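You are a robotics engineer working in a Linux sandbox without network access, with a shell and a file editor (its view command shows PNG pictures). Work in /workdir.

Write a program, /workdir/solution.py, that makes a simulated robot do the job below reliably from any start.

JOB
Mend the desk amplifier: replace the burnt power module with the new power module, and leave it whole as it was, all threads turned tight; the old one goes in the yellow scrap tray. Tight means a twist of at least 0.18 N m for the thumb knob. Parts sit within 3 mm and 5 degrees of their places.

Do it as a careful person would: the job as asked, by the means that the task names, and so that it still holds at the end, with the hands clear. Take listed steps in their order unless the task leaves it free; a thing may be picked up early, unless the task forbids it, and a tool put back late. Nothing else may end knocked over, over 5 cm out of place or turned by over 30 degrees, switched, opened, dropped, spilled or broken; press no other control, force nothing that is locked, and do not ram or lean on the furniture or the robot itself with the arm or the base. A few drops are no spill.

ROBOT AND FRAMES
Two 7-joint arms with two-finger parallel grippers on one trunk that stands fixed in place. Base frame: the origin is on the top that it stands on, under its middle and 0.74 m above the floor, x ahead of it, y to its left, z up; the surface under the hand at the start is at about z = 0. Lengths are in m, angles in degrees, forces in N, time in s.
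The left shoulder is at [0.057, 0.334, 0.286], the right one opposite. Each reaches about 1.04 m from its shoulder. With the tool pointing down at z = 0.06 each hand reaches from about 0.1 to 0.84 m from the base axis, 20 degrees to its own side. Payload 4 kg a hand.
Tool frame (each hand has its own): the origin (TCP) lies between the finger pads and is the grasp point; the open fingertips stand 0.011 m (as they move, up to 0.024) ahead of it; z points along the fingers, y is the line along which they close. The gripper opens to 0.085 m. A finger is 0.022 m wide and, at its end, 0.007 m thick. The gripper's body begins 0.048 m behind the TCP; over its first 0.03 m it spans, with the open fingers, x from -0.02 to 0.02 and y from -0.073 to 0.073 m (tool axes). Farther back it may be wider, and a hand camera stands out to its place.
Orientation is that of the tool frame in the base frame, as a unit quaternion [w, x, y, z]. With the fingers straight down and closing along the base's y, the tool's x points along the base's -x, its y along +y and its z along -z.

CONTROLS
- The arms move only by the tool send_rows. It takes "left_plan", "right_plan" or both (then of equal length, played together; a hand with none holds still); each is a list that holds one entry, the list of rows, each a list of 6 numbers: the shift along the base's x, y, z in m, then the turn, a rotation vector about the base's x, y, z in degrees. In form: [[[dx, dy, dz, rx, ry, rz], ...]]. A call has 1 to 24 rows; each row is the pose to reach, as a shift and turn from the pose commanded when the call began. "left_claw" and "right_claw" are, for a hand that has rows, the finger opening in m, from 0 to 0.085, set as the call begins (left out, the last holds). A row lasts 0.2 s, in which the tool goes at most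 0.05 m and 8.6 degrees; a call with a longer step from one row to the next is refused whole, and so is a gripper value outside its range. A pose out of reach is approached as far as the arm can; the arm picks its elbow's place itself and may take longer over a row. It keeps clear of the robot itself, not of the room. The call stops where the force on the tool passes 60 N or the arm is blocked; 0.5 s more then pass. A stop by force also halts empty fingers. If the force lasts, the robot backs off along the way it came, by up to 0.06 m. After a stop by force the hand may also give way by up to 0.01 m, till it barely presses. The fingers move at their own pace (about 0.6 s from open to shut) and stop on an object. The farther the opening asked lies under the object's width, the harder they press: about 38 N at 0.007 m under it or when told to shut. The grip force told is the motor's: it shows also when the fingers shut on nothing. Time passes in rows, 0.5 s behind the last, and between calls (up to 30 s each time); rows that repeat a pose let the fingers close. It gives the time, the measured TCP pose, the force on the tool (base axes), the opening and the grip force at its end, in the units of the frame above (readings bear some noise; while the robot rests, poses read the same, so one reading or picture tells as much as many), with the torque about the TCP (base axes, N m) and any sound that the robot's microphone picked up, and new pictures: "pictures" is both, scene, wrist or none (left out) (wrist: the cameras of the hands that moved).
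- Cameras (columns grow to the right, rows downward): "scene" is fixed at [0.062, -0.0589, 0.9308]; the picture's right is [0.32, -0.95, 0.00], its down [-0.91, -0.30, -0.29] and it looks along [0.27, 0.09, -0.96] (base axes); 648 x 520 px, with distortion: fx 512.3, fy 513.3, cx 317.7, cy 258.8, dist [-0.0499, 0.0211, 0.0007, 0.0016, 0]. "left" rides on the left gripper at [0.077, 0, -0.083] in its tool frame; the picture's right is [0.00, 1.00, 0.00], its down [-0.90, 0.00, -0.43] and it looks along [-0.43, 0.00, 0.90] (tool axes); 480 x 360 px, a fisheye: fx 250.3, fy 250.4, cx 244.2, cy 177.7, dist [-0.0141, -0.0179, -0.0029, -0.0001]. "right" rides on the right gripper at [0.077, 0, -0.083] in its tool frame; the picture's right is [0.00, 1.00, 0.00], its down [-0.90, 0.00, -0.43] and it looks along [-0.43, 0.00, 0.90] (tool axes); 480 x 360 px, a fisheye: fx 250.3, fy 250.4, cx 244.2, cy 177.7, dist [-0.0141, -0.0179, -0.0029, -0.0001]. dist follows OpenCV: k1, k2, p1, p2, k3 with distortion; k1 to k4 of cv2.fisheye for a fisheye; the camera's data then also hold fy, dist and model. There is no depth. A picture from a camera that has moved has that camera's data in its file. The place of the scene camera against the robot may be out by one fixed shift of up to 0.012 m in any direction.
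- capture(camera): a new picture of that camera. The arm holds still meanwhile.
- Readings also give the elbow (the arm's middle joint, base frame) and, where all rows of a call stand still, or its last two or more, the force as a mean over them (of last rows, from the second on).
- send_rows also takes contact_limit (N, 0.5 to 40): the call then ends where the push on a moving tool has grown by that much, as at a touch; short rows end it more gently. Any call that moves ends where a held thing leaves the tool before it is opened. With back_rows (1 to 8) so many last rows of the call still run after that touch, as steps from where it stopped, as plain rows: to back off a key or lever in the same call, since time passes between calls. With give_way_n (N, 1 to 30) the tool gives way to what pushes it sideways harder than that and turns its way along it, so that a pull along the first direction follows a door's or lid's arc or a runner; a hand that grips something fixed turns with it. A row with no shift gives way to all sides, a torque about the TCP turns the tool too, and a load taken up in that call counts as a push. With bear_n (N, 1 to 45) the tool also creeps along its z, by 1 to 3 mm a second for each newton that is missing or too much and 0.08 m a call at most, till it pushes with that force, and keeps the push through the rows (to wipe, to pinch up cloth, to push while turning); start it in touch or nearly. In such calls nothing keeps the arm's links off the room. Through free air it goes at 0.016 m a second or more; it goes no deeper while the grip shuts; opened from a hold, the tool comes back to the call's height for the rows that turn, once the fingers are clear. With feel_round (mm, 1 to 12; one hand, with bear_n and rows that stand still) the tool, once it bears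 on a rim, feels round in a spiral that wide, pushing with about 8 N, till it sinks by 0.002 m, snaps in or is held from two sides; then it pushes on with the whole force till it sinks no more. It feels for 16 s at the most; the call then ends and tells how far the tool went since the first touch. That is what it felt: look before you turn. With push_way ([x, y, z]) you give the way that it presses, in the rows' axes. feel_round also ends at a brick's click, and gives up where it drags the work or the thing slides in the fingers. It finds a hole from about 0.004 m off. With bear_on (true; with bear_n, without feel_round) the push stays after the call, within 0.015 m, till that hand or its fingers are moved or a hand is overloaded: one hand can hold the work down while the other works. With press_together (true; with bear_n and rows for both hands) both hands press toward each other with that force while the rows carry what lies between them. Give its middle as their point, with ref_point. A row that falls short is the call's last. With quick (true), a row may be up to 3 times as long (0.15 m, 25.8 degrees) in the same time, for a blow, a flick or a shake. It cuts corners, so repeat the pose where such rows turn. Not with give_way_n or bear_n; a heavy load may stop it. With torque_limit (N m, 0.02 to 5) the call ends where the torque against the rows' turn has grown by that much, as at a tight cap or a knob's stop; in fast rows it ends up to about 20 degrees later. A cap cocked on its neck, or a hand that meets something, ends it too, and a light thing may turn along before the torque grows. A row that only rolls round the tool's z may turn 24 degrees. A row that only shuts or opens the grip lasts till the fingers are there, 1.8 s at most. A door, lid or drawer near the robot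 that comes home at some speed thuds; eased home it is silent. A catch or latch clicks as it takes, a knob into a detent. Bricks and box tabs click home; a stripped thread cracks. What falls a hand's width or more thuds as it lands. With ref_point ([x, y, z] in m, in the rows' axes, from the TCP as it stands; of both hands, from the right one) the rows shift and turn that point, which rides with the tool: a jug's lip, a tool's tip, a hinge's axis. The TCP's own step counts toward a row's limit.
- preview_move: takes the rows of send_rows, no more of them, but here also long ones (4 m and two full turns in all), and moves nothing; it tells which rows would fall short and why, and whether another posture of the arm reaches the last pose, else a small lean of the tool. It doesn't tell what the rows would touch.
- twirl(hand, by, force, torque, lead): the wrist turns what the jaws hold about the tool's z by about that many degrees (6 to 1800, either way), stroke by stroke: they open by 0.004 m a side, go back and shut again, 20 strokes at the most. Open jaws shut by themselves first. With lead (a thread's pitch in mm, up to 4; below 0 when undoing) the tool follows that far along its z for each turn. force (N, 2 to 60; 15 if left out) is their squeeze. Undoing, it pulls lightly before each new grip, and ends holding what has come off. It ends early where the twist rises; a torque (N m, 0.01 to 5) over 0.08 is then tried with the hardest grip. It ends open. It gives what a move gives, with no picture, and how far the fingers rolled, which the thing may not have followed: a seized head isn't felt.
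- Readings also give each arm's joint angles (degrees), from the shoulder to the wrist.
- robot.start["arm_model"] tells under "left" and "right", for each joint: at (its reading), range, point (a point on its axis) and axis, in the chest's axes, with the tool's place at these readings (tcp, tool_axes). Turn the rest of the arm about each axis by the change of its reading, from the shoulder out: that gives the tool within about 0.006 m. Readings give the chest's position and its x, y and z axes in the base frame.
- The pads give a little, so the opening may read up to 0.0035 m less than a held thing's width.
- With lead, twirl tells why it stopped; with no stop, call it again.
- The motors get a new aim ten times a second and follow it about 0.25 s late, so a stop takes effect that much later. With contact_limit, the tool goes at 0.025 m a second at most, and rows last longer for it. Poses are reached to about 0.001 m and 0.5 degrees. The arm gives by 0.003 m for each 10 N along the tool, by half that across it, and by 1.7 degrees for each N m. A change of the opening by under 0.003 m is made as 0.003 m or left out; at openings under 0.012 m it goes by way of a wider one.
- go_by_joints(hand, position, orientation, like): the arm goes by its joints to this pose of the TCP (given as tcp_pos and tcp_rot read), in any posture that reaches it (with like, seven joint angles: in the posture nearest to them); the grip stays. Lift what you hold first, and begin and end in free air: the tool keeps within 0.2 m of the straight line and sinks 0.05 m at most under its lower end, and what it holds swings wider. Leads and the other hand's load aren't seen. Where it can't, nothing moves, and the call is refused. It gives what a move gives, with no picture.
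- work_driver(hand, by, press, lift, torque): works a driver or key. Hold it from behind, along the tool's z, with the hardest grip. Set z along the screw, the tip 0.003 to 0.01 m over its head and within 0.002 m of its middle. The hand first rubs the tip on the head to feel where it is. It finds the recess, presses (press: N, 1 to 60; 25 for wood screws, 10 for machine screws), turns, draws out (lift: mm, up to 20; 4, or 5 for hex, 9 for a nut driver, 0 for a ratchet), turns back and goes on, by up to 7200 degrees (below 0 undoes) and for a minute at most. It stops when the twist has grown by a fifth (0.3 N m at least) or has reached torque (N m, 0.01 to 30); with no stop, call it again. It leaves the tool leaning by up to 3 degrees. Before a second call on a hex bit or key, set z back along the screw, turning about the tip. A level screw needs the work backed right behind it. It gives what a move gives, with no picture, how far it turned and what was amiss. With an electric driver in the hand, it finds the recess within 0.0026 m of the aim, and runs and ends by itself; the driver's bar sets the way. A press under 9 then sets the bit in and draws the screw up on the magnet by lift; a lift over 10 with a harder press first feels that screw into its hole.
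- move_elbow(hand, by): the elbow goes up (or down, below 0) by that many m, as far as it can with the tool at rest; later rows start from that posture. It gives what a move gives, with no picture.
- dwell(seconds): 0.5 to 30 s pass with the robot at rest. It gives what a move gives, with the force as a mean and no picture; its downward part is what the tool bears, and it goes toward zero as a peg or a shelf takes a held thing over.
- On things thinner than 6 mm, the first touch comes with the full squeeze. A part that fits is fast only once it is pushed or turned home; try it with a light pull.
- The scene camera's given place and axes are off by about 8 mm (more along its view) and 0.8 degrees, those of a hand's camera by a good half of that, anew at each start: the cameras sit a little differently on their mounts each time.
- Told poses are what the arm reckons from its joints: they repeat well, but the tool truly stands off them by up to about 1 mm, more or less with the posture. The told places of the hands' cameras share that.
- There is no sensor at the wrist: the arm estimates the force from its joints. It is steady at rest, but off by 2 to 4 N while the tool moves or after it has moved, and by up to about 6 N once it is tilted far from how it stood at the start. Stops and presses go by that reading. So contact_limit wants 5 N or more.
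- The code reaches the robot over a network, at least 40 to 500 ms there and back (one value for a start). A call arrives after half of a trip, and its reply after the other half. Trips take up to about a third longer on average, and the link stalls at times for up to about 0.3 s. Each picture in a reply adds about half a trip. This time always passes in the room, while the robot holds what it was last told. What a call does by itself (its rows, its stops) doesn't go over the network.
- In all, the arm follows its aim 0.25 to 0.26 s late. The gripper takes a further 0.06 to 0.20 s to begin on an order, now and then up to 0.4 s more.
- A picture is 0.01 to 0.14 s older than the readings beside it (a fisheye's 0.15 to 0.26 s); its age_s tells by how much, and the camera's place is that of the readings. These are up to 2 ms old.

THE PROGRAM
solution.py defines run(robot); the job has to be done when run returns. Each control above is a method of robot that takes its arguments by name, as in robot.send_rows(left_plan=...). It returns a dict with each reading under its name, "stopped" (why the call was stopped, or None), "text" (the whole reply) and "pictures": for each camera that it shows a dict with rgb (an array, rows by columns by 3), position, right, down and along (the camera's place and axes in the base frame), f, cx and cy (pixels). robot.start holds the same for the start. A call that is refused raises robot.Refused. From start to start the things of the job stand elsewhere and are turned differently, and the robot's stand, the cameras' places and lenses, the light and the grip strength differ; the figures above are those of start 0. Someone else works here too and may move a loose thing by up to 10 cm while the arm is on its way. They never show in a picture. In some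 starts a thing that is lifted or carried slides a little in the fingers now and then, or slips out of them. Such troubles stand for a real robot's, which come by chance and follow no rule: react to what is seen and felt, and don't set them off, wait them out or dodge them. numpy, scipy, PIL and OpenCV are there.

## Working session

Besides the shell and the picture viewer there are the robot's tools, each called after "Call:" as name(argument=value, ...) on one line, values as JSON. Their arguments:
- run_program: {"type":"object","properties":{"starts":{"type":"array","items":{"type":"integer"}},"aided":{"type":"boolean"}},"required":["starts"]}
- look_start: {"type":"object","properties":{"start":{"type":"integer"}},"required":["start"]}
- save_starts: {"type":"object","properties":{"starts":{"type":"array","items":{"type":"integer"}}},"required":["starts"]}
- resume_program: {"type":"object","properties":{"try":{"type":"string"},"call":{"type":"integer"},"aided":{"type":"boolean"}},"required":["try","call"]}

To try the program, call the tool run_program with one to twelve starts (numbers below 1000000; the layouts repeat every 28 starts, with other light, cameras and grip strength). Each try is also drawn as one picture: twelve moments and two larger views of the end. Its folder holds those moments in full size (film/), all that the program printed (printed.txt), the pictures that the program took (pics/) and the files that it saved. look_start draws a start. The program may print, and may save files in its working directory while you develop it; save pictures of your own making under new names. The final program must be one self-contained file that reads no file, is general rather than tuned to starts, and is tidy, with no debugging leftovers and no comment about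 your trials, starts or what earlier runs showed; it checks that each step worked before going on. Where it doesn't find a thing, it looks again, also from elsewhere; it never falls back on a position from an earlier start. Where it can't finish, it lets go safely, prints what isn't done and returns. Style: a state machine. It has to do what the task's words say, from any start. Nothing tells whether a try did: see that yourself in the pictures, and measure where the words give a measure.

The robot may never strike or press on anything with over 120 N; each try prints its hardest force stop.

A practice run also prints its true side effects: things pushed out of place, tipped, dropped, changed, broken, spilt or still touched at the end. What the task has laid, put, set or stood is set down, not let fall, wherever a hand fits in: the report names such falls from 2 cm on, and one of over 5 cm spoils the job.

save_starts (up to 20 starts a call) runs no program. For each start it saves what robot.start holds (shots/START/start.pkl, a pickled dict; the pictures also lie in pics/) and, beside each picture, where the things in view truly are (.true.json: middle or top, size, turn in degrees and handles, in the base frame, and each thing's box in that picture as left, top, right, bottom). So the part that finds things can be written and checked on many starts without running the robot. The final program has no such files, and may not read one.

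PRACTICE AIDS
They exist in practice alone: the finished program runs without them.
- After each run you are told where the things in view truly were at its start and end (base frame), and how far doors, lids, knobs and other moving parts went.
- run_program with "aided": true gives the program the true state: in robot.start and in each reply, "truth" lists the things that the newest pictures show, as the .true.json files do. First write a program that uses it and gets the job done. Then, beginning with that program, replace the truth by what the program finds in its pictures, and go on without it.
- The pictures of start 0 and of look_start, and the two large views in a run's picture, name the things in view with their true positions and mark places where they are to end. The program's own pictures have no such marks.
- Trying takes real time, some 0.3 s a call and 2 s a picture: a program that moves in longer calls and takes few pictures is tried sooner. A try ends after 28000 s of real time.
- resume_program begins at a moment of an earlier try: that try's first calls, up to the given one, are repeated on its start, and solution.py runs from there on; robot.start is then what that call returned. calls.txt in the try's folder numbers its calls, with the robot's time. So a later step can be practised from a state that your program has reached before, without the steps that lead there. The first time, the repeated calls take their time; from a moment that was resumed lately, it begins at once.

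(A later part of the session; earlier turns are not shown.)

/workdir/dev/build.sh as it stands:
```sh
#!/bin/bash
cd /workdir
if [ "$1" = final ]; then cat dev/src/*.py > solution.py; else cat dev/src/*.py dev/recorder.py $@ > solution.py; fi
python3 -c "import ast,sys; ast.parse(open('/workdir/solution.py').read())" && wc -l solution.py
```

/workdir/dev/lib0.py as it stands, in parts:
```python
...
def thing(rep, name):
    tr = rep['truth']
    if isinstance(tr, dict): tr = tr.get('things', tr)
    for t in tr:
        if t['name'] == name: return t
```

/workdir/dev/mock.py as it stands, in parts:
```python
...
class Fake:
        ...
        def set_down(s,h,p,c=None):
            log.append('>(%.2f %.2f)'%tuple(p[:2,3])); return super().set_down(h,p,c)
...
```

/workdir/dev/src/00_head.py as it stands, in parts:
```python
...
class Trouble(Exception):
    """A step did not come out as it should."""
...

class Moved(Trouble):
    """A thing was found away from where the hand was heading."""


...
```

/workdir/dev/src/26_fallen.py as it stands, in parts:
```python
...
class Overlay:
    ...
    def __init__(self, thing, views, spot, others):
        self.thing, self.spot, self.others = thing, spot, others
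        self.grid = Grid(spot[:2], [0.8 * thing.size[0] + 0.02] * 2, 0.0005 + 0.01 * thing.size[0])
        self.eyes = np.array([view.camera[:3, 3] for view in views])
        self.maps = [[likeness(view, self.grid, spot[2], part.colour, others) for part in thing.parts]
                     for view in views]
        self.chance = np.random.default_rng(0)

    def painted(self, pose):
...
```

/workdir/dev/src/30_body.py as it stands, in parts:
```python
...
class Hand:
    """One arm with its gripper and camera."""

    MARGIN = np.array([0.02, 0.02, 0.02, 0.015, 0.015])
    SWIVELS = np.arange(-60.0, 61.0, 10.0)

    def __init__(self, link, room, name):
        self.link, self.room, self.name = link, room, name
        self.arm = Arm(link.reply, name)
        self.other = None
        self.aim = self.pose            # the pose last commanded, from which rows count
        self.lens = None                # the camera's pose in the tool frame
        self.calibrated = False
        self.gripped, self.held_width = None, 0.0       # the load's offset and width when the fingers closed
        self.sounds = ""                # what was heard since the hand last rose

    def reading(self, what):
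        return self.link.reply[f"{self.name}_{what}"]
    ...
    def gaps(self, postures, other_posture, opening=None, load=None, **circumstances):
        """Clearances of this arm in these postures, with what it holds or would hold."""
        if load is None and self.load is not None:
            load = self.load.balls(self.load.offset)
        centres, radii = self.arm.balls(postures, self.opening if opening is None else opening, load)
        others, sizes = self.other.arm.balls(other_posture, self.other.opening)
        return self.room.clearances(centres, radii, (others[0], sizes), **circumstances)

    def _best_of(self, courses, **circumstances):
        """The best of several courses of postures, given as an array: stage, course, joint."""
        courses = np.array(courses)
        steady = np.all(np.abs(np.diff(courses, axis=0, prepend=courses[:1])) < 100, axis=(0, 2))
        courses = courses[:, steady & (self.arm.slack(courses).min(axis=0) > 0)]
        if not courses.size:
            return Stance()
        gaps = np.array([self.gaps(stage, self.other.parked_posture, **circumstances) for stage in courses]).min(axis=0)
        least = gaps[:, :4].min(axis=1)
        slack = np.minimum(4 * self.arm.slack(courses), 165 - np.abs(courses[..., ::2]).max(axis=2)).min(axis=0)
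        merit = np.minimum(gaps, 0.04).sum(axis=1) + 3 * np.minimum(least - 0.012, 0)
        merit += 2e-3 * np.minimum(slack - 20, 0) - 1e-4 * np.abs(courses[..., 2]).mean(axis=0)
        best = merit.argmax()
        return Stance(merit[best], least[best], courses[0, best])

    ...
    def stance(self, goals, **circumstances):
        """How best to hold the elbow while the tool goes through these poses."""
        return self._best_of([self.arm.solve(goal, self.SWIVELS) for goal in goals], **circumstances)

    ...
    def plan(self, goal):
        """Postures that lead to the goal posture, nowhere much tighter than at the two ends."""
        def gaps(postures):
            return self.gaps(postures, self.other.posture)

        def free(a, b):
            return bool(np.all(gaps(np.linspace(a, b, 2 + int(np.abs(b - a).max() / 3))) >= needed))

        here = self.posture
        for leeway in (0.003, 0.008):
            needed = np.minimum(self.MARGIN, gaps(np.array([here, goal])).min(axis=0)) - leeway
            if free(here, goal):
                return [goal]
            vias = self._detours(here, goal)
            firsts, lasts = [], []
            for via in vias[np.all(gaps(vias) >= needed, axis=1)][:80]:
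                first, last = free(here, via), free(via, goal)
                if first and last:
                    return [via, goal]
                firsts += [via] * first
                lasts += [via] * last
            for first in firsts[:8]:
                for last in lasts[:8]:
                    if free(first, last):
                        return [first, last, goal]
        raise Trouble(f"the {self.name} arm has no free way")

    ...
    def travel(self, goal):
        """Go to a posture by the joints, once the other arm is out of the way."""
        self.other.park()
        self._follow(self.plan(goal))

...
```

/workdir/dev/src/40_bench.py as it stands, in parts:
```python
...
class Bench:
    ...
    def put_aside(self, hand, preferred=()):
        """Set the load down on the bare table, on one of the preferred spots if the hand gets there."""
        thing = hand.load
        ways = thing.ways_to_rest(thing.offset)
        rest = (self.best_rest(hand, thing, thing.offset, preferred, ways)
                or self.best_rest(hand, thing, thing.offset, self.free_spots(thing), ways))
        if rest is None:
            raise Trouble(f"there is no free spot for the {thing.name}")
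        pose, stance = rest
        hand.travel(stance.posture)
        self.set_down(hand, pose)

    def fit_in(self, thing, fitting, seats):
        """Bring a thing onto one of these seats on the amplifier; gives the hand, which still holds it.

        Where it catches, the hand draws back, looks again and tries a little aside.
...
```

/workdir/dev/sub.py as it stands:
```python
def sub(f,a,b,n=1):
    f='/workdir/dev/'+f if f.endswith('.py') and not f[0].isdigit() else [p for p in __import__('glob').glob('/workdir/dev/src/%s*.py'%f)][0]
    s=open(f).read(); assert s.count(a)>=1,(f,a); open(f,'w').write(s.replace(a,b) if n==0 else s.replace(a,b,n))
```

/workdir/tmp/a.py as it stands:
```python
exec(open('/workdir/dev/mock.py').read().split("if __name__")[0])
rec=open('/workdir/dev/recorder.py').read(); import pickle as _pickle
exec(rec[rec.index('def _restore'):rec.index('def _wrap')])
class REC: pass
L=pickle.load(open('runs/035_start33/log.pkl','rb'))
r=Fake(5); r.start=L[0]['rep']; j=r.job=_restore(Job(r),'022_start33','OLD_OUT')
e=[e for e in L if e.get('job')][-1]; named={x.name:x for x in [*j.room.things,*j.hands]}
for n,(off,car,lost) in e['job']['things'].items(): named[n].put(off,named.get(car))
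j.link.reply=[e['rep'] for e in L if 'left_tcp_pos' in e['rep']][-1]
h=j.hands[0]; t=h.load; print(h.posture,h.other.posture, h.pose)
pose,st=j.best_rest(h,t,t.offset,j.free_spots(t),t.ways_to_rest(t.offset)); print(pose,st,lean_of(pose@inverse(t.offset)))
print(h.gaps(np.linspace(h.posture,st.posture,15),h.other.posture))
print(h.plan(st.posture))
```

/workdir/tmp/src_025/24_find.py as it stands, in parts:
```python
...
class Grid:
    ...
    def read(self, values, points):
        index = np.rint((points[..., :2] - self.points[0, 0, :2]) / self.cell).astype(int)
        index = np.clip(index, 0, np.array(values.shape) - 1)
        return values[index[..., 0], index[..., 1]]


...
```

```bash
cd /workdir; python3 - <<'EOF'
exec(open('/workdir/dev/sub.py').read())
sub('00', '''class Moved(Trouble):''', '''class Blocked(Trouble):
    """An arm has no free way to where it should go."""


class Moved(Trouble):''')
sub('30', '''        raise Trouble(f"the {self.name} arm has no free way")''', '''        raise Blocked(f"the {self.name} arm has no free way")''')
sub('30', '''        least = gaps[:, :4].min(axis=1)
''', '''        least = (gaps + self.ALLOWANCE).min(axis=1)
''')
sub('30', '''    SWIVELS = np''', '''    ALLOWANCE = np.array([0.0, 0.0, 0.0, 0.0, 0.02])        # the gap to unknown clutter is reckoned cautiously
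    SWIVELS = np''')
sub('30', '''        chance = np.random.default_rng(0)
        share = chance.uniform(0, 1, (count, 1))''', '''        chance = self.chance
        share = chance.uniform(0, 1, (count, 1))''')
sub('30', '''        self.sounds = ""                # what was heard since the hand last rose
''', '''        self.sounds = ""                # what was heard since the hand last rose
        self.chance = np.random.default_rng(0)
''')
sub('40', '''        pose, stance = rest
        hand.travel(stance.posture)
        self.set_down(hand, pose)''', '''        pose, stance = rest
        try:
            hand.travel(stance.posture)
        except Blocked:
            self.taken_spots.append((pose, thing.size))
            raise
        self.set_down(hand, pose)''')
EOF
time python3 tmp/a.py 2>&1 | tail -30; awk 'length>120' dev/src/*.py; cat dev/mock.py | head -120
```

```text
[ 51.2  34.5  -3.2  95.9 -16.3  49.4 106.6] [  3.1 -25.    0.   69.9   1.1  70.1  61.7] [[-0.843 -0.507 -0.182  0.287]
 [-0.482  0.861 -0.162 -0.104]
 [ 0.239 -0.049 -0.97   0.129]
 [ 0.     0.     0.     1.   ]]
[[ 0.225 -0.     0.974  0.219]
 [-0.    -1.    -0.    -0.132]
 [ 0.974  0.    -0.225  0.023]
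 [ 0.     0.     0.     1.   ]] Stance(merit=np.float64(0.16852581821945464), gap=np.float64(0.011131576228251863), posture=array([ 58.575,  41.273,   0.007,  83.662, -14.566,  63.843, 128.772])) 15.272409456881434
[[0.21  0.296 0.063 0.04  0.077]
 [0.213 0.292 0.063 0.039 0.08 ]
 [0.216 0.288 0.063 0.039 0.08 ]
 [0.219 0.284 0.063 0.039 0.084]
 [0.222 0.281 0.063 0.039 0.084]
 [0.225 0.277 0.063 0.039 0.085]
 [0.228 0.274 0.063 0.039 0.089]
 [0.231 0.271 0.063 0.039 0.09 ]
 [0.234 0.268 0.063 0.039 0.09 ]
 [0.237 0.265 0.063 0.039 0.094]
 [0.24  0.262 0.063 0.04  0.095]
 [0.243 0.259 0.063 0.04  0.098]
 [0.246 0.256 0.063 0.04  0.099]
 [0.249 0.254 0.063 0.041 0.102]
 [0.252 0.251 0.063 0.041 0.107]]
[array([ 58.575,  41.273,   0.007,  83.662, -14.566,  63.843, 128.772])]
import pickle,time,sys,glob,json
exec(''.join(open(f).read() for f in sorted(glob.glob('/workdir/dev/src/*.py'))))
np.set_printoptions(precision=3,suppress=True,linewidth=200)
def truth(k):
    T={}
    for f in glob.glob(f'/workdir/shots/{k}/pics/*.true.json'):
        for t in json.load(open(f))['things']: T[t['name']]=t
    return T
class Fake:
    class Refused(Exception): pass
    def __init__(s,k):
        s.start=pickle.load(open(f'/workdir/shots/{k}/start.pkl','rb')); s.start['stopped']=None; s.st=dict(s.start); s.t=0; s.n=0
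        s.arms={h:Arm(s.start,h) for h in HANDS}; s.mingap=np.ones(5)
    def setq(s,h,q):
        p=s.arms[h].chain(q)[2][0]; x,y,z,w=Rotation.from_matrix(p[:3,:3]).as_quat()
        s.st=dict(s.st); s.st.update({h+'_joint angles':list(q),h+'_tcp_pos':list(p[:3,3]),h+'_tcp_rot':[w,x,y,z],'stopped':None,'heard':None}); s.n+=1
        hand=[x for x in s.job.hands if x.name==h][0]
        if s.job.overviews: s.mingap=np.minimum(s.mingap,hand.gaps(np.array([q]),hand.other.posture,touching=s.job.room.things)[0])
    def go_by_joints(s,hand,position,orientation,like):
        s.t+=0.9+np.abs(np.array(like)-s.st[hand+'_joint angles']).max()/20; s.setq(hand,np.array(like)); return s.st
    def send_rows(s,**kw):
        h='left' if 'left_plan' in kw else 'right'; rows=np.array(kw[h+'_plan'][0]); s.t+=0.7+0.2*len(rows)
        assert np.linalg.norm(np.diff(rows[:,:3],axis=0,prepend=0),axis=1).max()<0.05
        hand=[x for x in s.job.hands if x.name==h][0]
        q=np.array([s.st[h+'_joint angles']]); p0=s.arms[h].chain(q)[2][0]; stop=None
        if 'contact_limit' in kw and hand.load is not None:
            z=hand.load.pose[2,3]; floors=[f for f in s.floors(hand.load) if z+rows[-1,2]<f]
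            if floors: rows=rows*max(0,(z-floors[0]))/-rows[-1,2]; stop='touch'
        for r in rows:
            g=frame(p0[:3,3]+r[:3],Rotation.from_rotvec(r[3:],degrees=True).as_matrix()@p0[:3,:3])
            for _ in range(2): q=s.arms[h].nearer(q,g[None])[0]
        assert s.arms[h].slack(q)[0]>0,('limit',q)
        s.setq(h,q[0]); s.st['stopped']=stop
        if kw.get('contact_limit',0)>15: s.st['heard']='snap'
        if h+'_claw' in kw: s.st[h+'_gripper_width']=kw[h+'_claw']+(0.012 if any(f.name=='take' for f in __import__('traceback').extract_stack()) else 0)
        return s.st
    def floors(s,t):
        j=s.job
        if apart(t.pose,j.case.pose)<0.06: return [{'lid':0.042,'thumb knob':0.0735}.get(t.name,0.007)]
        return [0.004 if apart(t.pose,j.tray.pose)<0.04 else 0.0]
    def twirl(s,hand,by,**kw):
        s.st=dict(s.st); s.t+=200 if abs(by)>400 else 30
        s.st.update({'fingers rolled':2200*np.sign(by) if abs(by)>400 else by,'stopped':('come off' if by<0 else 'torque asked') if abs(by)>400 else None}); return s.st
def play(k,verbose=False,shift=None):
    T=truth(k); r=Fake(k); turned='leaflet' not in T
    P=lambda n: upright(*T[n]['centre'][:2],0,T[n]['yaw'])
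    log=[]
    class J(Job):
        def notice(s,thing,views,near=False):
            if thing is s.case: s.case.put(P('amplifier lid'))
            if thing is s.new and s.new.lost and not any('*' in l for l in log): s.new.put(P('new power module') if shift is None else shift)
            if thing is s.tray: s.tray.put(upright(0.05,-0.195,0,90) if turned else P('yellow scrap tray'))
            return True
        def calibrate(s,hand,views): s.look_round(hand,(*s.case.pose[:2,3],0.14),count=3); hand.calibrated=True
        def map_ground(s):
            x,y=GROUND.points[...,0],GROUND.points[...,1]
            bare=((x<0.35)&(y>-0.38)&(y<0.42)&((x>-0.05)|(abs(y)>0.25))) if turned else ((x>-0.05)&(y>-0.42)&(y<0.38)&~GROUND.covered_by(P('leaflet'),(0.42,0.193)))
            bare&=(np.hypot(x-0.02,y)>0.06)
            i,o=(cv2.distanceTransform(np.uint8(m),cv2.DIST_L2,5) for m in (bare,~bare)); s.room.open_ground=(i-o)*GROUND.cell
        def track(s,hand,thing): pass
        def confirm(s,*a): pass
        def search(s,t): t.lost=False; log.append('SEARCH'); s.survey_from((*t.pose[:2,3],0.2))
        def pick(s,t,h,g,st):
            log.append('%s:%s%s %.3f'%(t.name.split()[0],h.name[0],'' if g in t.grips else '*(w%.0f lean%.0f z%.0f)'%(g.width*1e3,lean_of(t.pose@g.pose),g.pose[2,3]*1e3),st.gap)); return super().pick(t,h,g,st)
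        def set_down(s,h,p,c=None):
            log.append('>(%.2f %.2f)'%tuple(p[:2,3])); return super().set_down(h,p,c)
        def straddle_knob(s,*a):
            h=super().straddle_knob(*a); log.append('tw:'+h.name[0]); return h
    Hand.look=lambda s: None
    flip=iter([1,0]*99); globals()['share_tinted']=lambda *a: next(flip)
    job=r.job=J(r); t=time.time(); job.run()
    print(k,'sim %.0f calls %d cpu %.1f'%(r.t,r.n,time.time()-t),r.mingap,' '.join(log))
if __name__=='__main__':
    for k in map(int,sys.argv[1:]): play(k)
real	0m1.143s
user	0m1.301s
sys	0m0.040s
```

```bash
cd /workdir; ls shots | sort -n | tr '\n' ' '; time python3 dev/mock.py $(seq 0 27) 2>&1 | grep -v "is mended"
```

```text
0 1 2 3 4 5 6 7 8 9 10 11 12 13 14 15 16 17 18 19 20 21 22 23 24 25 26 27 0 sim 729 calls 138 cpu 4.5 [0.038 0.035 0.063 0.01  0.048] tw:l >(0.38 -0.04) lid:l 0.063 >(0.36 -0.17) burnt:r 0.043 >(0.25 0.20) new:l 0.036 lid:l 0.029 thumb:l 0.015 tw:r
1 sim 718 calls 132 cpu 4.0 [0.029 0.032 0.047 0.01  0.025] tw:r >(0.27 -0.16) lid:r 0.063 >(0.40 0.25) burnt:r 0.043 >(0.25 0.20) new:l 0.032 lid:l 0.029 thumb:l 0.014 tw:l
While trying to plug the new module in: the new module was shifted to where it can be gripped.
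2 sim 762 calls 151 cpu 9.2 [0.029 0.033 0.039 0.01  0.029] tw:l >(0.21 0.08) lid:l 0.063 >(0.24 -0.23) burnt:r 0.043 >(0.25 0.20) new:r*(w26 lean30 z47) 0.010 >(0.13 0.13) new:r 0.031 lid:l 0.029 thumb:l 0.014 tw:l
3 sim 733 calls 138 cpu 4.2 [0.038 0.038 0.044 0.01  0.032] tw:l >(0.10 -0.13) lid:l 0.059 >(0.25 -0.18) burnt:r 0.043 >(0.20 0.20) new:l 0.036 lid:l 0.029 thumb:l 0.014 tw:r
4 sim 741 calls 134 cpu 4.4 [0.029 0.031 0.014 0.01  0.026] tw:r >(0.18 0.04) lid:l 0.063 >(0.24 -0.28) burnt:r 0.043 >(0.25 0.20) new:l 0.014 lid:l 0.029 thumb:l 0.014 tw:l
5 sim 742 calls 137 cpu 4.2 [0.039 0.038 0.041 0.01  0.053] tw:l >(0.30 -0.07) lid:l 0.051 >(0.28 -0.26) burnt:r 0.042 >(0.25 0.20) new:l 0.036 lid:l 0.029 thumb:l 0.014 tw:r
6 sim 734 calls 139 cpu 4.0 [0.038 0.038 0.047 0.01  0.025] tw:l >(0.33 -0.02) lid:l 0.063 >(0.26 -0.14) burnt:r 0.043 >(0.25 0.20) new:l 0.036 lid:l 0.029 thumb:l 0.015 tw:r
7 sim 748 calls 133 cpu 4.1 [0.036 0.027 0.03  0.01  0.05 ] tw:r >(0.08 0.16) lid:r 0.063 >(0.21 -0.10) burnt:l 0.043 >(0.05 -0.20) new:r 0.036 lid:r 0.026 thumb:r 0.014 tw:r
8 sim 744 calls 138 cpu 4.1 [0.038 0.038 0.05  0.01  0.019] tw:l >(0.30 -0.05) lid:l 0.063 >(0.13 -0.14) burnt:r 0.043 >(0.25 0.20) new:l 0.033 lid:l 0.029 thumb:l 0.014 tw:r
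While trying to plug the new module in: the new module was shifted to where it can be gripped.
9 sim 781 calls 158 cpu 10.5 [0.029 0.026 0.016 0.01  0.011] tw:l >(0.15 0.07) lid:l 0.063 >(0.21 -0.17) burnt:r 0.043 >(0.25 0.20) new:l*(w30 lean15 z43) 0.010 >(0.12 0.14) new:r 0.036 lid:l 0.028 thumb:l 0.014 tw:l
10 sim 747 calls 139 cpu 4.3 [0.027 0.039 0.05  0.01  0.055] tw:l >(0.31 -0.06) lid:l 0.063 >(0.27 -0.23) burnt:r 0.043 >(0.25 0.20) new:l 0.036 lid:l 0.029 thumb:l 0.014 tw:r
11 sim 745 calls 137 cpu 4.2 [0.038 0.038 0.057 0.01  0.046] tw:l >(0.33 0.02) lid:l 0.058 >(0.27 -0.25) burnt:r 0.043 >(0.25 0.20) new:r 0.036 lid:l 0.029 thumb:l 0.014 tw:r
12 sim 752 calls 141 cpu 4.5 [0.038 0.032 0.027 0.01  0.04 ] tw:l >(0.27 0.06) lid:l 0.053 >(0.43 0.19) burnt:r 0.028 >(0.25 0.20) new:l 0.036 lid:l 0.029 thumb:l 0.014 tw:r
13 sim 746 calls 140 cpu 4.1 [0.034 0.033 0.01  0.01  0.052] tw:l >(0.32 0.07) lid:l 0.063 >(0.33 -0.19) burnt:r 0.043 >(0.25 0.20) new:l 0.010 lid:r 0.029 thumb:r 0.014 tw:r
While trying to plug the new module in: the new module was shifted to where it can be gripped.
14 sim 775 calls 152 cpu 8.8 [0.024 0.038 0.038 0.01  0.029] tw:l >(0.12 -0.13) lid:l 0.063 >(0.24 -0.19) burnt:r 0.043 >(0.25 0.20) new:r*(w26 lean30 z47) 0.010 >(0.13 0.18) new:r 0.036 lid:l 0.029 thumb:l 0.014 tw:l
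15 sim 730 calls 137 cpu 4.0 [0.038 0.027 0.028 0.01  0.048] tw:l >(0.34 -0.10) lid:l 0.063 >(0.26 -0.25) burnt:r 0.043 >(0.25 0.20) new:r 0.028 lid:l 0.029 thumb:l 0.014 tw:r
16 sim 738 calls 134 cpu 3.7 [0.038 0.036 0.013 0.01  0.018] tw:r >(0.26 0.06) lid:r 0.048 >(0.10 0.14) burnt:r 0.043 >(0.25 0.20) new:l 0.036 lid:r 0.025 thumb:r 0.015 tw:r
17 sim 747 calls 140 cpu 4.1 [0.038 0.038 0.013 0.01  0.028] tw:l >(0.13 -0.11) lid:l 0.063 >(0.32 -0.29) burnt:r 0.043 >(0.25 0.20) new:l 0.013 lid:l 0.029 thumb:l 0.015 tw:r
18 sim 742 calls 140 cpu 4.0 [0.038 0.039 0.029 0.01  0.048] tw:l >(0.34 0.02) lid:l 0.063 >(0.21 -0.16) burnt:r 0.043 >(0.25 0.20) new:l 0.029 lid:l 0.029 thumb:l 0.014 tw:r
19 sim 746 calls 132 cpu 4.0 [0.029 0.031 0.011 0.01  0.035] tw:r >(0.28 0.05) lid:r 0.063 >(0.40 0.23) burnt:r 0.043 >(0.25 0.20) new:l 0.011 lid:l 0.029 thumb:l 0.015 tw:l
20 sim 752 calls 143 cpu 4.0 [0.025 0.021 0.015 0.01  0.04 ] tw:l >(0.28 -0.08) lid:l 0.039 >(0.24 -0.20) burnt:l 0.039 >(0.05 -0.20) new:r 0.015 lid:l 0.029 thumb:l 0.015 tw:r
21 sim 757 calls 145 cpu 4.2 [0.028 0.026 0.008 0.01  0.017] tw:l >(0.21 -0.18) lid:r 0.063 >(0.21 0.13) burnt:l 0.043 >(0.05 -0.20) new:r 0.008 lid:r 0.029 thumb:l 0.014 tw:l
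22 sim 736 calls 135 cpu 4.2 [0.026 0.038 0.023 0.01  0.019] tw:r >(0.27 0.19) lid:r 0.063 >(0.22 -0.12) burnt:l 0.043 >(0.05 -0.20) new:r 0.032 lid:r 0.027 thumb:r 0.014 tw:r
23 sim 733 calls 139 cpu 4.0 [0.033 0.039 0.048 0.01  0.039] tw:l >(0.34 -0.08) lid:l 0.063 >(0.30 -0.23) burnt:r 0.043 >(0.25 0.20) new:l 0.035 lid:l 0.029 thumb:r 0.014 tw:r
24 sim 736 calls 135 cpu 4.1 [0.029 0.03  0.031 0.01  0.068] tw:l >(0.28 0.07) lid:l 0.063 >(0.22 -0.25) burnt:r 0.043 >(0.25 0.20) new:r 0.036 lid:l 0.029 thumb:l 0.015 tw:l
While trying to plug the new module in: the new module was shifted to where it can be gripped.
25 sim 768 calls 154 cpu 9.6 [0.027 0.039 0.035 0.01  0.026] tw:l >(0.10 -0.13) lid:l 0.059 >(0.27 -0.18) burnt:r 0.043 >(0.25 0.20) new:r*(w30 lean30 z43) 0.010 >(0.09 0.11) new:r 0.036 lid:l 0.029 thumb:l 0.014 tw:r
26 sim 734 calls 137 cpu 3.8 [0.029 0.038 0.008 0.01  0.018] tw:l >(0.13 -0.14) lid:l 0.016 >(0.24 -0.22) burnt:r 0.036 >(0.25 0.20) new:l 0.036 lid:l 0.029 thumb:l 0.015 tw:l
27 sim 737 calls 140 cpu 3.9 [0.036 0.035 0.063 0.01  0.04 ] tw:l >(0.34 -0.07) lid:l 0.063 >(0.33 -0.28) burnt:r 0.043 >(0.25 0.20) new:l 0.028 lid:l 0.029 thumb:l 0.014 tw:r
real	2m18.540s
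user	2m17.685s
sys	0m1.024s
```

```bash
cd /workdir; cat dev/recorder.py | head -90; dev/build.sh
```

```text
# ---- dev-only recorder
import pickle as _pickle, time as _time, traceback as _tb, builtins as _bi
_TRACE = open('trace.txt', 'w')
def _t(*a): _bi.print(*a, file=_TRACE, flush=True)
def print(*a): _bi.print(*a); _t('>>>', *a)
class _Rec:
    def __init__(s, robot):
        s._r = robot; s.Refused = robot.Refused; s.start = robot.start; s.log = []; s.tag = ''; s.truth = {}; s.t0 = _time.time(); s.clock = 0
        if 'arm_model' not in s.start:
            s.start = dict(s.start); s.start['arm_model'] = _pickle.load(open('/workdir/shots/0/start.pkl', 'rb'))['arm_model']
        s._note('start', {}, s.start)
    def _note(s, name, kw, rep):
        d = {k: v for k, v in rep.items() if k != 'pictures'}
        d['pictures'] = {c: {**{k: v for k, v in p.items() if k != 'rgb'}, 'png': cv2.imencode('.png', np.ascontiguousarray(p['rgb']))[1]} for c, p in (rep.get('pictures') or {}).items()}
        for t in rep.get('truth') or []: s.truth[t['name']] = t
        if 'clock' in rep: s.clock = rep['clock']
        s.log.append(dict(call=name, kw=kw, rep=d, tag=s.tag, real=_time.time() - s.t0))
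        if (rep.get('stopped') and ('contact_limit' not in kw or 'as much as was asked' not in rep['stopped'])) or 'leant' in rep.get('text', '') or rep.get('heard'):
            _t('   [%d %.0fs %s]' % (len(s.log) - 1, s.clock, name), rep.get('heard') or '', (rep.get('stopped') or '')[:110])
    def __getattr__(s, name):
        f = getattr(s._r, name)
        def call(**kw):
            try: rep = f(**kw)
            except s.Refused as e:
                _t('   REFUSED', name, e); s.log.append(dict(call=name, kw=kw, rep={'refused': str(e), 'pictures': {}}, tag=s.tag, real=_time.time() - s.t0)); raise
            s._note(name, kw, rep); return rep
        return call
    def save(s):
        _pickle.dump(s.log, open('log.pkl', 'wb')); _t('calls', len(s.log), 'clock', s.clock, 'real %.0f' % (_time.time() - s.t0))
_run = run
def run(robot):
    global REC
    REC = _Rec(robot)
    try: _run(REC)
    except Exception: print(_tb.format_exc())
    finally: REC.save()
# ---- dev-only tracing
def _d(p): return '(%.4f %.4f %.4f) y%.1f t%.1f' % (*p[:3, 3], yaw_of(p), np.degrees(np.arccos(np.clip(abs(p[2, 2]), -1, 1))))
_NAMES = {'amplifier': 'amplifier case', 'lid': 'amplifier lid', 'thumb knob': 'thumb knob', 'new module': 'new power module', 'burnt module': 'burnt power module', 'scrap tray': 'yellow scrap tray'}
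def _err(thing, pose):
    t = REC.truth.get(_NAMES[thing.name])
    if not t: return ''
    e = placed(upright(yaw=-yaw_of(pose)), pose[:3, 3] - [*t['centre'][:2], t['foot_top_z'][0]]) * 1e3
    return 'err(%.1f %.1f %.1f) %.0f tilt %s' % (*e, wrapped(yaw_of(pose) - t['yaw'], thing.period or 1), t.get('tilt'))
def _p(*a): _t('[%d %.0fs]' % (len(REC.log) - 1, REC.clock), *a)
def _snapshot(job):
    return dict(things={t.name: (t.offset.copy(), getattr(t.carrier, 'name', None), t.lost) for t in job.room.things},
                hands={h.name: (h.lens, h.calibrated, h.held_width, h.gripped, h.aim) for h in job.hands},
                extra={k: v for k, v in vars(job).items() if isinstance(v, (int, float, bool, np.ndarray))})
def _restore(job, run, state, nth=0):
    L = _pickle.load(open('/workdir/runs/%s/log.pkl' % run, 'rb'))
    name, st, ground = [s for e in L for s in e.get('states', []) if s[0] == state][nth]
    named = {x.name: x for x in [*job.room.things, *job.hands]}
    for n, (off, car, lost) in st['things'].items(): named[n].put(off, named.get(car)); named[n].lost = lost
    for n, v in st['hands'].items(): h = named[n]; h.lens, h.calibrated, h.held_width, h.gripped, h.aim = v
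    vars(job).update(st['extra']); job.room.open_ground = ground; job.overviews = [None]; REC.job = job
    return job
def _wrap(cls, name, before=None, after=None):
    f = getattr(cls, name)
    def g(*a, **k):
        if before: before(*a, **k)
        r = f(*a, **k)
        if after: after(r, *a, **k)
        return r
    setattr(cls, name, g)
for _s in State:
    if _s is not State.DONE:
        def _b(job, _s=_s):
            REC.tag = _s.name; _p('=====', _s.name); REC.job = job
            REC.log[-1].setdefault('states', []).append((_s.name, _snapshot(job), job.room.open_ground))
        _wrap(Job, _s.name.lower(), _b)
_LAST = {}
_few = fit_near
def fit_near(thing, view, *a, **k):
    r = _few(thing, view, *a, **k); _LAST.setdefault('first', r[1]); _LAST['last'] = r; return r
_fl = fit_load
def fit_load(view, thing, gripped):
    o, s = _fl(view, thing, gripped)
    d = inverse(PADS) @ o @ inverse(gripped) @ PADS
    _p('  load', thing.name, 's%.2f' % s, 'slid', (d[:3, 3] * 1e3).round(1), Rotation.from_matrix(d[:3, :3]).as_rotvec(degrees=True).round(1), _err(thing, view.tool @ o))
    return o, s
_fle = fit_lens
def fit_lens(*a):
    r = _fle(*a); _LAST['lens'] = r[1]; return r
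def _note_look(r, hand):
    job = getattr(REC, 'job', None)
    if job: REC.log[-1]['job'] = _snapshot(job)
_wrap(Hand, 'look', None, _note_look)
_wrap(Bench, 'track', lambda *a: _LAST.clear(), lambda r, b, h, t, *a: _p('  track', h.name[0], 'z%.3f' % h.pose[2, 3], b.face_of(t).name, 's%.2f' % _LAST.get('first', -1), _d(b.face_of(t).pose), _err(b.face_of(t), b.face_of(t).pose)))
2023 solution.py
```

Call:
run_program(starts=[15,17,18,19,20,22,23,24,27,44,49,54])

```text
start 15: the program ran to its end; ended at 749 s after 210 calls; force stops 0; side effects: none; picture: runs/037_start15/film.png
truly, at the start (base frame, m): amplifier case middle [0.222, -0.077, 0.04], turned -95.0 degrees; amplifier lid middle [0.222, -0.077, 0.055], turned -95.0 degrees; new power module middle [0.116, 0.108, 0.018], turned -44.0 degrees; thumb knob middle [0.222, -0.077, 0.075], turned -95.0 degrees; scrap tray top [0.25, 0.195, 0.004], turned -90.0 degrees; leaflet middle [0.479, 0.11, 0.133], turned -80.0 degrees; lid middle [0.42, 0.47, 0.23], turned -70.0 degrees; yellow scrap tray middle [0.25, 0.195, 0.012], turned -90.0 degrees; water bottle middle [0.42, 0.47, 0.127], turned -70.0 degrees; mug middle [0.28, 0.48, 0.068], turned -120.0 degrees
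truly, at the end (base frame, m): amplifier case middle [0.222, -0.078, 0.04], turned -96.0 degrees; amplifier lid middle [0.222, -0.078, 0.055], turned -96.0 degrees; thumb knob middle [0.222, -0.078, 0.075], turned -64.0 degrees; burnt power module middle [0.251, 0.194, 0.022], turned -45.0 degrees; scrap tray top [0.25, 0.195, 0.004], turned -90.0 degrees
truly, parts that move: kitchen scale tare button slides from 0 (shut) to 2 (open) mm: -0 at the start, -0 to -0 on the way, -0 at the end
While trying to put the burnt module into the scrap tray: the amplifier is no longer where it was.
The amplifier is mended.

start 17: the program ran to its end; ended at 747 s after 194 calls; force stops 0; side effects: none; picture: runs/037_start17/film.png
truly, at the start (base frame, m): amplifier case middle [0.22, -0.009, 0.04], turned -60.0 degrees; amplifier lid middle [0.221, -0.009, 0.055], turned -60.0 degrees; new power module middle [0.168, -0.254, 0.018], turned -102.0 degrees; thumb knob middle [0.221, -0.009, 0.075], turned -60.0 degrees; scrap tray top [0.25, 0.195, 0.004], turned -90.0 degrees; leaflet middle [0.467, 0.006, 0.133], turned -100.0 degrees; lid middle [0.42, 0.47, 0.23], turned -70.0 degrees; yellow scrap tray middle [0.25, 0.195, 0.012], turned -90.0 degrees; water bottle middle [0.42, 0.47, 0.127], turned -70.0 degrees; mug middle [0.28, 0.48, 0.068], turned -120.0 degrees; parts bin middle [0.62, 0.5, 0.083], turned -90.0 degrees
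truly, at the end (base frame, m): amplifier case middle [0.221, -0.011, 0.04], turned -60.0 degrees; amplifier lid middle [0.221, -0.011, 0.055], turned -60.0 degrees; thumb knob middle [0.221, -0.01, 0.075], turned -81.0 degrees; burnt power module middle [0.25, 0.196, 0.022], turned -45.0 degrees; scrap tray top [0.25, 0.196, 0.004], turned -90.0 degrees
truly, parts that move: kitchen scale tare button slides from 0 (shut) to 2 (open) mm: -0 at the start, -0 to -0 on the way, -0 at the end
The amplifier is mended.

start 18: the program ran to its end; ended at 756 s after 204 calls; force stops 0; side effects: none; picture: runs/037_start18/film.png
truly, at the start (base frame, m): amplifier case middle [0.216, 0.021, 0.04], turned -98.0 degrees; amplifier lid middle [0.216, 0.021, 0.055], turned -98.0 degrees; new power module middle [0.068, -0.145, 0.018], turned 84.0 degrees; thumb knob middle [0.216, 0.021, 0.075], turned -98.0 degrees; scrap tray top [0.25, 0.195, 0.004], turned -90.0 degrees; lid middle [0.42, 0.47, 0.23], turned -70.0 degrees; leaflet middle [0.53, 0.06, 0.133], turned -105.0 degrees; water bottle middle [0.42, 0.47, 0.127], turned -70.0 degrees; yellow scrap tray middle [0.25, 0.195, 0.012], turned -90.0 degrees; mug middle [0.28, 0.48, 0.068], turned -120.0 degrees; parts bin middle [0.62, 0.5, 0.083], turned -90.0 degrees
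truly, at the end (base frame, m): amplifier case middle [0.215, 0.021, 0.04], turned -98.0 degrees; amplifier lid middle [0.216, 0.021, 0.055], turned -98.0 degrees; thumb knob middle [0.216, 0.021, 0.075], turned 17.0 degrees; burnt power module middle [0.25, 0.196, 0.022], turned -90.0 degrees; scrap tray top [0.25, 0.195, 0.004], turned -90.0 degrees
truly, parts that move: kitchen scale tare button slides from 0 (shut) to 2 (open) mm: -0 at the start, -0 to -0 on the way, -0 at the end
While trying to put the lid back on: the lid stands elsewhere now.
While trying to put the lid back on: the lid stands elsewhere now.
The amplifier is mended.

start 19: the program ran to its end; ended at 727 s after 197 calls; force stops 0; side effects: none; picture: runs/037_start19/film.png
truly, at the start (base frame, m): amplifier case middle [0.196, -0.045, 0.04], turned -51.0 degrees; amplifier lid middle [0.196, -0.045, 0.055], turned -51.0 degrees; new power module middle [0.18, -0.282, 0.018], turned 55.0 degrees; thumb knob middle [0.196, -0.045, 0.075], turned -51.0 degrees; scrap tray top [0.25, 0.195, 0.004], turned -90.0 degrees; leaflet middle [0.439, -0.127, 0.133], turned -99.0 degrees; yellow scrap tray middle [0.25, 0.195, 0.012], turned -90.0 degrees; water bottle middle [0.42, 0.47, 0.127], turned -70.0 degrees
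truly, at the end (base frame, m): amplifier case middle [0.195, -0.046, 0.04], turned -51.0 degrees; amplifier lid middle [0.195, -0.045, 0.055], turned -51.0 degrees; new power module middle [0.221, -0.077, 0.025], turned -51.0 degrees; thumb knob middle [0.196, -0.045, 0.075], turned -46.0 degrees; burnt power module middle [0.248, 0.196, 0.022], turned 0.0 degrees; scrap tray top [0.25, 0.195, 0.004], turned -90.0 degrees
truly, parts that move: kitchen scale tare button slides from 0 (shut) to 2 (open) mm: -0 at the start, -0 to -0 on the way, -0 at the end
The amplifier is mended.

start 20: the program ran to its end; ended at 946 s after 267 calls; force stops 0; side effects: none; picture: runs/037_start20/film.png
truly, at the start (base frame, m): amplifier case middle [0.168, -0.03, 0.04], turned 86.0 degrees; amplifier lid middle [0.167, -0.03, 0.055], turned 86.0 degrees; new power module middle [0.041, 0.19, 0.018], turned -111.0 degrees; thumb knob middle [0.167, -0.03, 0.075], turned 86.0 degrees; scrap tray top [0.05, -0.195, 0.004], turned 90.0 degrees
truly, at the end (base frame, m): amplifier case middle [0.169, -0.029, 0.04], turned 84.0 degrees; amplifier lid middle [0.168, -0.029, 0.055], turned 84.0 degrees; thumb knob middle [0.168, -0.029, 0.075], turned 131.0 degrees; burnt power module middle [0.05, -0.195, 0.022], turned -135.0 degrees; scrap tray top [0.05, -0.195, 0.004], turned 90.0 degrees
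truly, parts that move: kitchen scale tare button slides from 0 (shut) to 2 (open) mm: -0 at the start, -0 to -0 on the way, -0 at the end
While trying to put the lid back on: the lid slipped out of the fingers.
While trying to put the lid back on: the lid was shifted to where it can be gripped.
The amplifier is mended.

start 22: the program ran to its end; ended at 742 s after 205 calls; force stops 0; side effects: none; picture: runs/037_start22/film.png
truly, at the start (base frame, m): amplifier case middle [0.22, 0.071, 0.04], turned 60.0 degrees; amplifier lid middle [0.22, 0.072, 0.055], turned 60.0 degrees; new power module middle [0.071, 0.129, 0.018], turned -2.0 degrees; thumb knob middle [0.22, 0.072, 0.075], turned 60.0 degrees; scrap tray top [0.05, -0.195, 0.004], turned 90.0 degrees
truly, at the end (base frame, m): amplifier case middle [0.22, 0.072, 0.04], turned 59.0 degrees; amplifier lid middle [0.22, 0.072, 0.055], turned 59.0 degrees; thumb knob middle [0.219, 0.072, 0.075], turned 125.0 degrees; burnt power module middle [0.05, -0.195, 0.022], turned 45.0 degrees; scrap tray top [0.05, -0.195, 0.004], turned 90.0 degrees
While trying to put the lid back on: the lid stands elsewhere now.
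While trying to put the lid back on: the lid stands elsewhere now.
The amplifier is mended.

start 23: the program ran to its end; ended at 752 s after 200 calls; force stops 0; side effects: none; picture: runs/037_start23/film.png
truly, at the start (base frame, m): amplifier case middle [0.247, -0.012, 0.04], turned -121.0 degrees; amplifier lid middle [0.247, -0.012, 0.055], turned -121.0 degrees; new power module middle [0.171, -0.163, 0.018], turned 96.0 degrees; thumb knob middle [0.247, -0.012, 0.075], turned -121.0 degrees; scrap tray top [0.25, 0.195, 0.004], turned -90.0 degrees; leaflet middle [0.501, -0.003, 0.133], turned -90.0 degrees; lid middle [0.42, 0.47, 0.23], turned -70.0 degrees; yellow scrap tray middle [0.25, 0.195, 0.012], turned -90.0 degrees; water bottle middle [0.42, 0.47, 0.127], turned -70.0 degrees; mug middle [0.28, 0.48, 0.068], turned -120.0 degrees
truly, at the end (base frame, m): amplifier case middle [0.245, -0.012, 0.04], turned -122.0 degrees; amplifier lid middle [0.246, -0.012, 0.055], turned -122.0 degrees; thumb knob middle [0.246, -0.012, 0.075], turned -126.0 degrees; burnt power module middle [0.249, 0.195, 0.022], turned -180.0 degrees; scrap tray top [0.25, 0.195, 0.004], turned -90.0 degrees
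truly, parts that move: kitchen scale tare button slides from 0 (shut) to 2 (open) mm: -0 at the start, -0 to -0 on the way, -0 at the end
While trying to plug the new module in: the new module stands elsewhere now.
The amplifier is mended.

start 24: the program ran to its end; ended at 701 s after 189 calls; force stops 0; side effects: none; picture: runs/037_start24/film.png
truly, at the start (base frame, m): amplifier case middle [0.245, -0.055, 0.04], turned -102.0 degrees; amplifier lid middle [0.246, -0.055, 0.055], turned -102.0 degrees; new power module middle [0.331, -0.239, 0.018], turned 7.0 degrees; thumb knob middle [0.246, -0.055, 0.075], turned -102.0 degrees; scrap tray top [0.25, 0.195, 0.004], turned -90.0 degrees; leaflet middle [0.523, 0.017, 0.133], turned -84.0 degrees; lid middle [0.42, 0.47, 0.23], turned -70.0 degrees; yellow scrap tray middle [0.25, 0.195, 0.012], turned -90.0 degrees; water bottle middle [0.42, 0.47, 0.127], turned -70.0 degrees
truly, at the end (base frame, m): amplifier case middle [0.246, -0.056, 0.04], turned -101.0 degrees; amplifier lid middle [0.246, -0.056, 0.055], turned -101.0 degrees; thumb knob middle [0.246, -0.056, 0.075], turned -72.0 degrees; burnt power module middle [0.249, 0.196, 0.022], turned -45.0 degrees; scrap tray top [0.25, 0.195, 0.004], turned -90.0 degrees
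The amplifier is mended.

start 27: the program ran to its end; ended at 1493 s after 368 calls; force stops 0; side effects: none; picture: runs/037_start27/film.png
truly, at the start (base frame, m): amplifier case middle [0.233, -0.016, 0.04], turned -122.0 degrees; amplifier lid middle [0.234, -0.016, 0.055], turned -122.0 degrees; new power module middle [0.23, -0.202, 0.018], turned 170.0 degrees; thumb knob middle [0.234, -0.016, 0.075], turned -122.0 degrees; scrap tray top [0.25, 0.195, 0.004], turned -90.0 degrees; leaflet middle [0.494, 0.017, 0.133], turned -81.0 degrees; lid middle [0.42, 0.47, 0.23], turned -70.0 degrees; yellow scrap tray middle [0.25, 0.195, 0.012], turned -90.0 degrees; water bottle middle [0.42, 0.47, 0.127], turned -70.0 degrees; mug middle [0.28, 0.48, 0.068], turned -120.0 degrees; parts bin middle [0.62, 0.5, 0.083], turned -90.0 degrees
truly, at the end (base frame, m): amplifier case middle [0.233, -0.016, 0.04], turned -122.0 degrees; amplifier lid middle [0.332, -0.277, 0.013], turned -120.0 degrees; new power module middle [0.249, 0.194, 0.022], turned 90.0 degrees; thumb knob middle [0.331, -0.096, 0.007], turned 180.0 degrees; burnt power module middle [0.096, -0.205, 0.018], turned -121.0 degrees; scrap tray top [0.25, 0.195, 0.004], turned -90.0 degrees
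truly, parts that move: kitchen scale tare button slides from 0 (shut) to 2 (open) mm: -0 at the start, -0 to -0 on the way, -0 at the end
While trying to put the burnt module into the scrap tray: the burnt module slipped out of the fingers.
While trying to put the burnt module into the scrap tray: the burnt module was shifted to where it can be gripped.
While trying to put the burnt module into the scrap tray: the burnt module stands elsewhere now.
While trying to put the burnt module into the scrap tray: the burnt module was shifted to where it can be gripped.
While trying to plug the new module in: the new module is no longer where it was.
While trying to plug the new module in: the new module is nowhere to be seen.
While trying to plug the new module in: the new module is nowhere to be seen.
Not done: plug the new module in; put the lid back on; set the thumb knob on its stud; turn the thumb knob tight.

start 44: the program ran to its end; ended at 1165 s after 309 calls; force stops 0; side effects: none; picture: runs/037_start44/film.png
truly, at the start (base frame, m): amplifier case middle [0.171, -0.026, 0.04], turned -46.0 degrees; amplifier lid middle [0.172, -0.026, 0.055], turned -46.0 degrees; new power module middle [0.255, -0.238, 0.018], turned 133.0 degrees; thumb knob middle [0.172, -0.026, 0.075], turned -46.0 degrees; scrap tray top [0.25, 0.195, 0.004], turned -90.0 degrees; leaflet middle [0.487, 0.007, 0.133], turned -89.0 degrees; lid middle [0.42, 0.47, 0.23], turned -70.0 degrees; yellow scrap tray middle [0.25, 0.195, 0.012], turned -90.0 degrees; water bottle middle [0.42, 0.47, 0.127], turned -70.0 degrees
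truly, at the end (base frame, m): amplifier case middle [0.172, -0.026, 0.04], turned -46.0 degrees; amplifier lid middle [0.027, 0.198, 0.013], turned 178.0 degrees; new power module middle [0.2, -0.055, 0.025], turned -45.0 degrees; thumb knob middle [0.26, 0.059, 0.007], turned -45.0 degrees; burnt power module middle [0.252, 0.194, 0.022], turned 0.0 degrees; scrap tray top [0.25, 0.195, 0.004], turned -90.0 degrees
truly, parts that move: kitchen scale tare button slides from 0 (shut) to 2 (open) mm: -0 at the start, -0 to -0 on the way, -0 at the end
While trying to put the lid back on: the lid is no longer where it was.
While trying to put the lid back on: the lid is nowhere to be seen.
While trying to put the lid back on: no hand can get at the lid.
While trying to put the lid back on: no hand can get at the lid.
While trying to put the lid back on: no hand can get at the lid.
While trying to put the lid back on: no hand can get at the lid.
While trying to put the lid back on: no hand can get at the lid.
While trying to put the lid back on: no hand can get at the lid.
Not done: put the lid back on; set the thumb knob on its stud; turn the thumb knob tight.

start 49: the program ran to its end; ended at 744 s after 204 calls; force stops 0; side effects: none; picture: runs/037_start49/film.png
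truly, at the start (base frame, m): amplifier case middle [0.215, -0.047, 0.04], turned 77.0 degrees; amplifier lid middle [0.214, -0.046, 0.055], turned 77.0 degrees; new power module middle [-0.002, 0.095, 0.018], turned 103.0 degrees; thumb knob middle [0.214, -0.046, 0.075], turned 77.0 degrees; scrap tray top [0.05, -0.195, 0.004], turned 90.0 degrees
truly, at the end (base frame, m): amplifier case middle [0.216, -0.047, 0.04], turned 76.0 degrees; amplifier lid middle [0.216, -0.046, 0.055], turned 76.0 degrees; thumb knob middle [0.216, -0.047, 0.075], turned 46.0 degrees; burnt power module middle [0.05, -0.195, 0.022], turned 44.0 degrees; scrap tray top [0.05, -0.195, 0.004], turned 90.0 degrees
truly, parts that move: kitchen scale tare button slides from 0 (shut) to 2 (open) mm: -0 at the start, -0 to -0 on the way, -0 at the end
While trying to plug the new module in: the new module stands elsewhere now.
The amplifier is mended.

start 54: the program ran to its end; ended at 731 s after 199 calls; force stops 0; side effects: none; picture: runs/037_start54/film.png
truly, at the start (base frame, m): amplifier case middle [0.155, -0.023, 0.04], turned -13.0 degrees; amplifier lid middle [0.155, -0.022, 0.055], turned -13.0 degrees; new power module middle [0.039, -0.164, 0.018], turned 167.0 degrees; thumb knob middle [0.155, -0.022, 0.075], turned -13.0 degrees; scrap tray top [0.25, 0.195, 0.004], turned -90.0 degrees; leaflet middle [0.43, 0.011, 0.133], turned -87.0 degrees; lid middle [0.42, 0.47, 0.23], turned -70.0 degrees; yellow scrap tray middle [0.25, 0.195, 0.012], turned -90.0 degrees; water bottle middle [0.42, 0.47, 0.127], turned -70.0 degrees
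truly, at the end (base frame, m): amplifier case middle [0.155, -0.023, 0.04], turned -14.0 degrees; amplifier lid middle [0.154, -0.023, 0.055], turned -14.0 degrees; thumb knob middle [0.155, -0.022, 0.075], turned 26.0 degrees; burnt power module middle [0.25, 0.195, 0.022], turned 0.0 degrees; scrap tray top [0.25, 0.195, 0.004], turned -90.0 degrees
truly, parts that move: kitchen scale tare button slides from 0 (shut) to 2 (open) mm: -0 at the start, -0 to -0 on the way, -0 at the end
While trying to set the thumb knob on its stud: the thumb knob stands elsewhere now.
The amplifier is mended.
```

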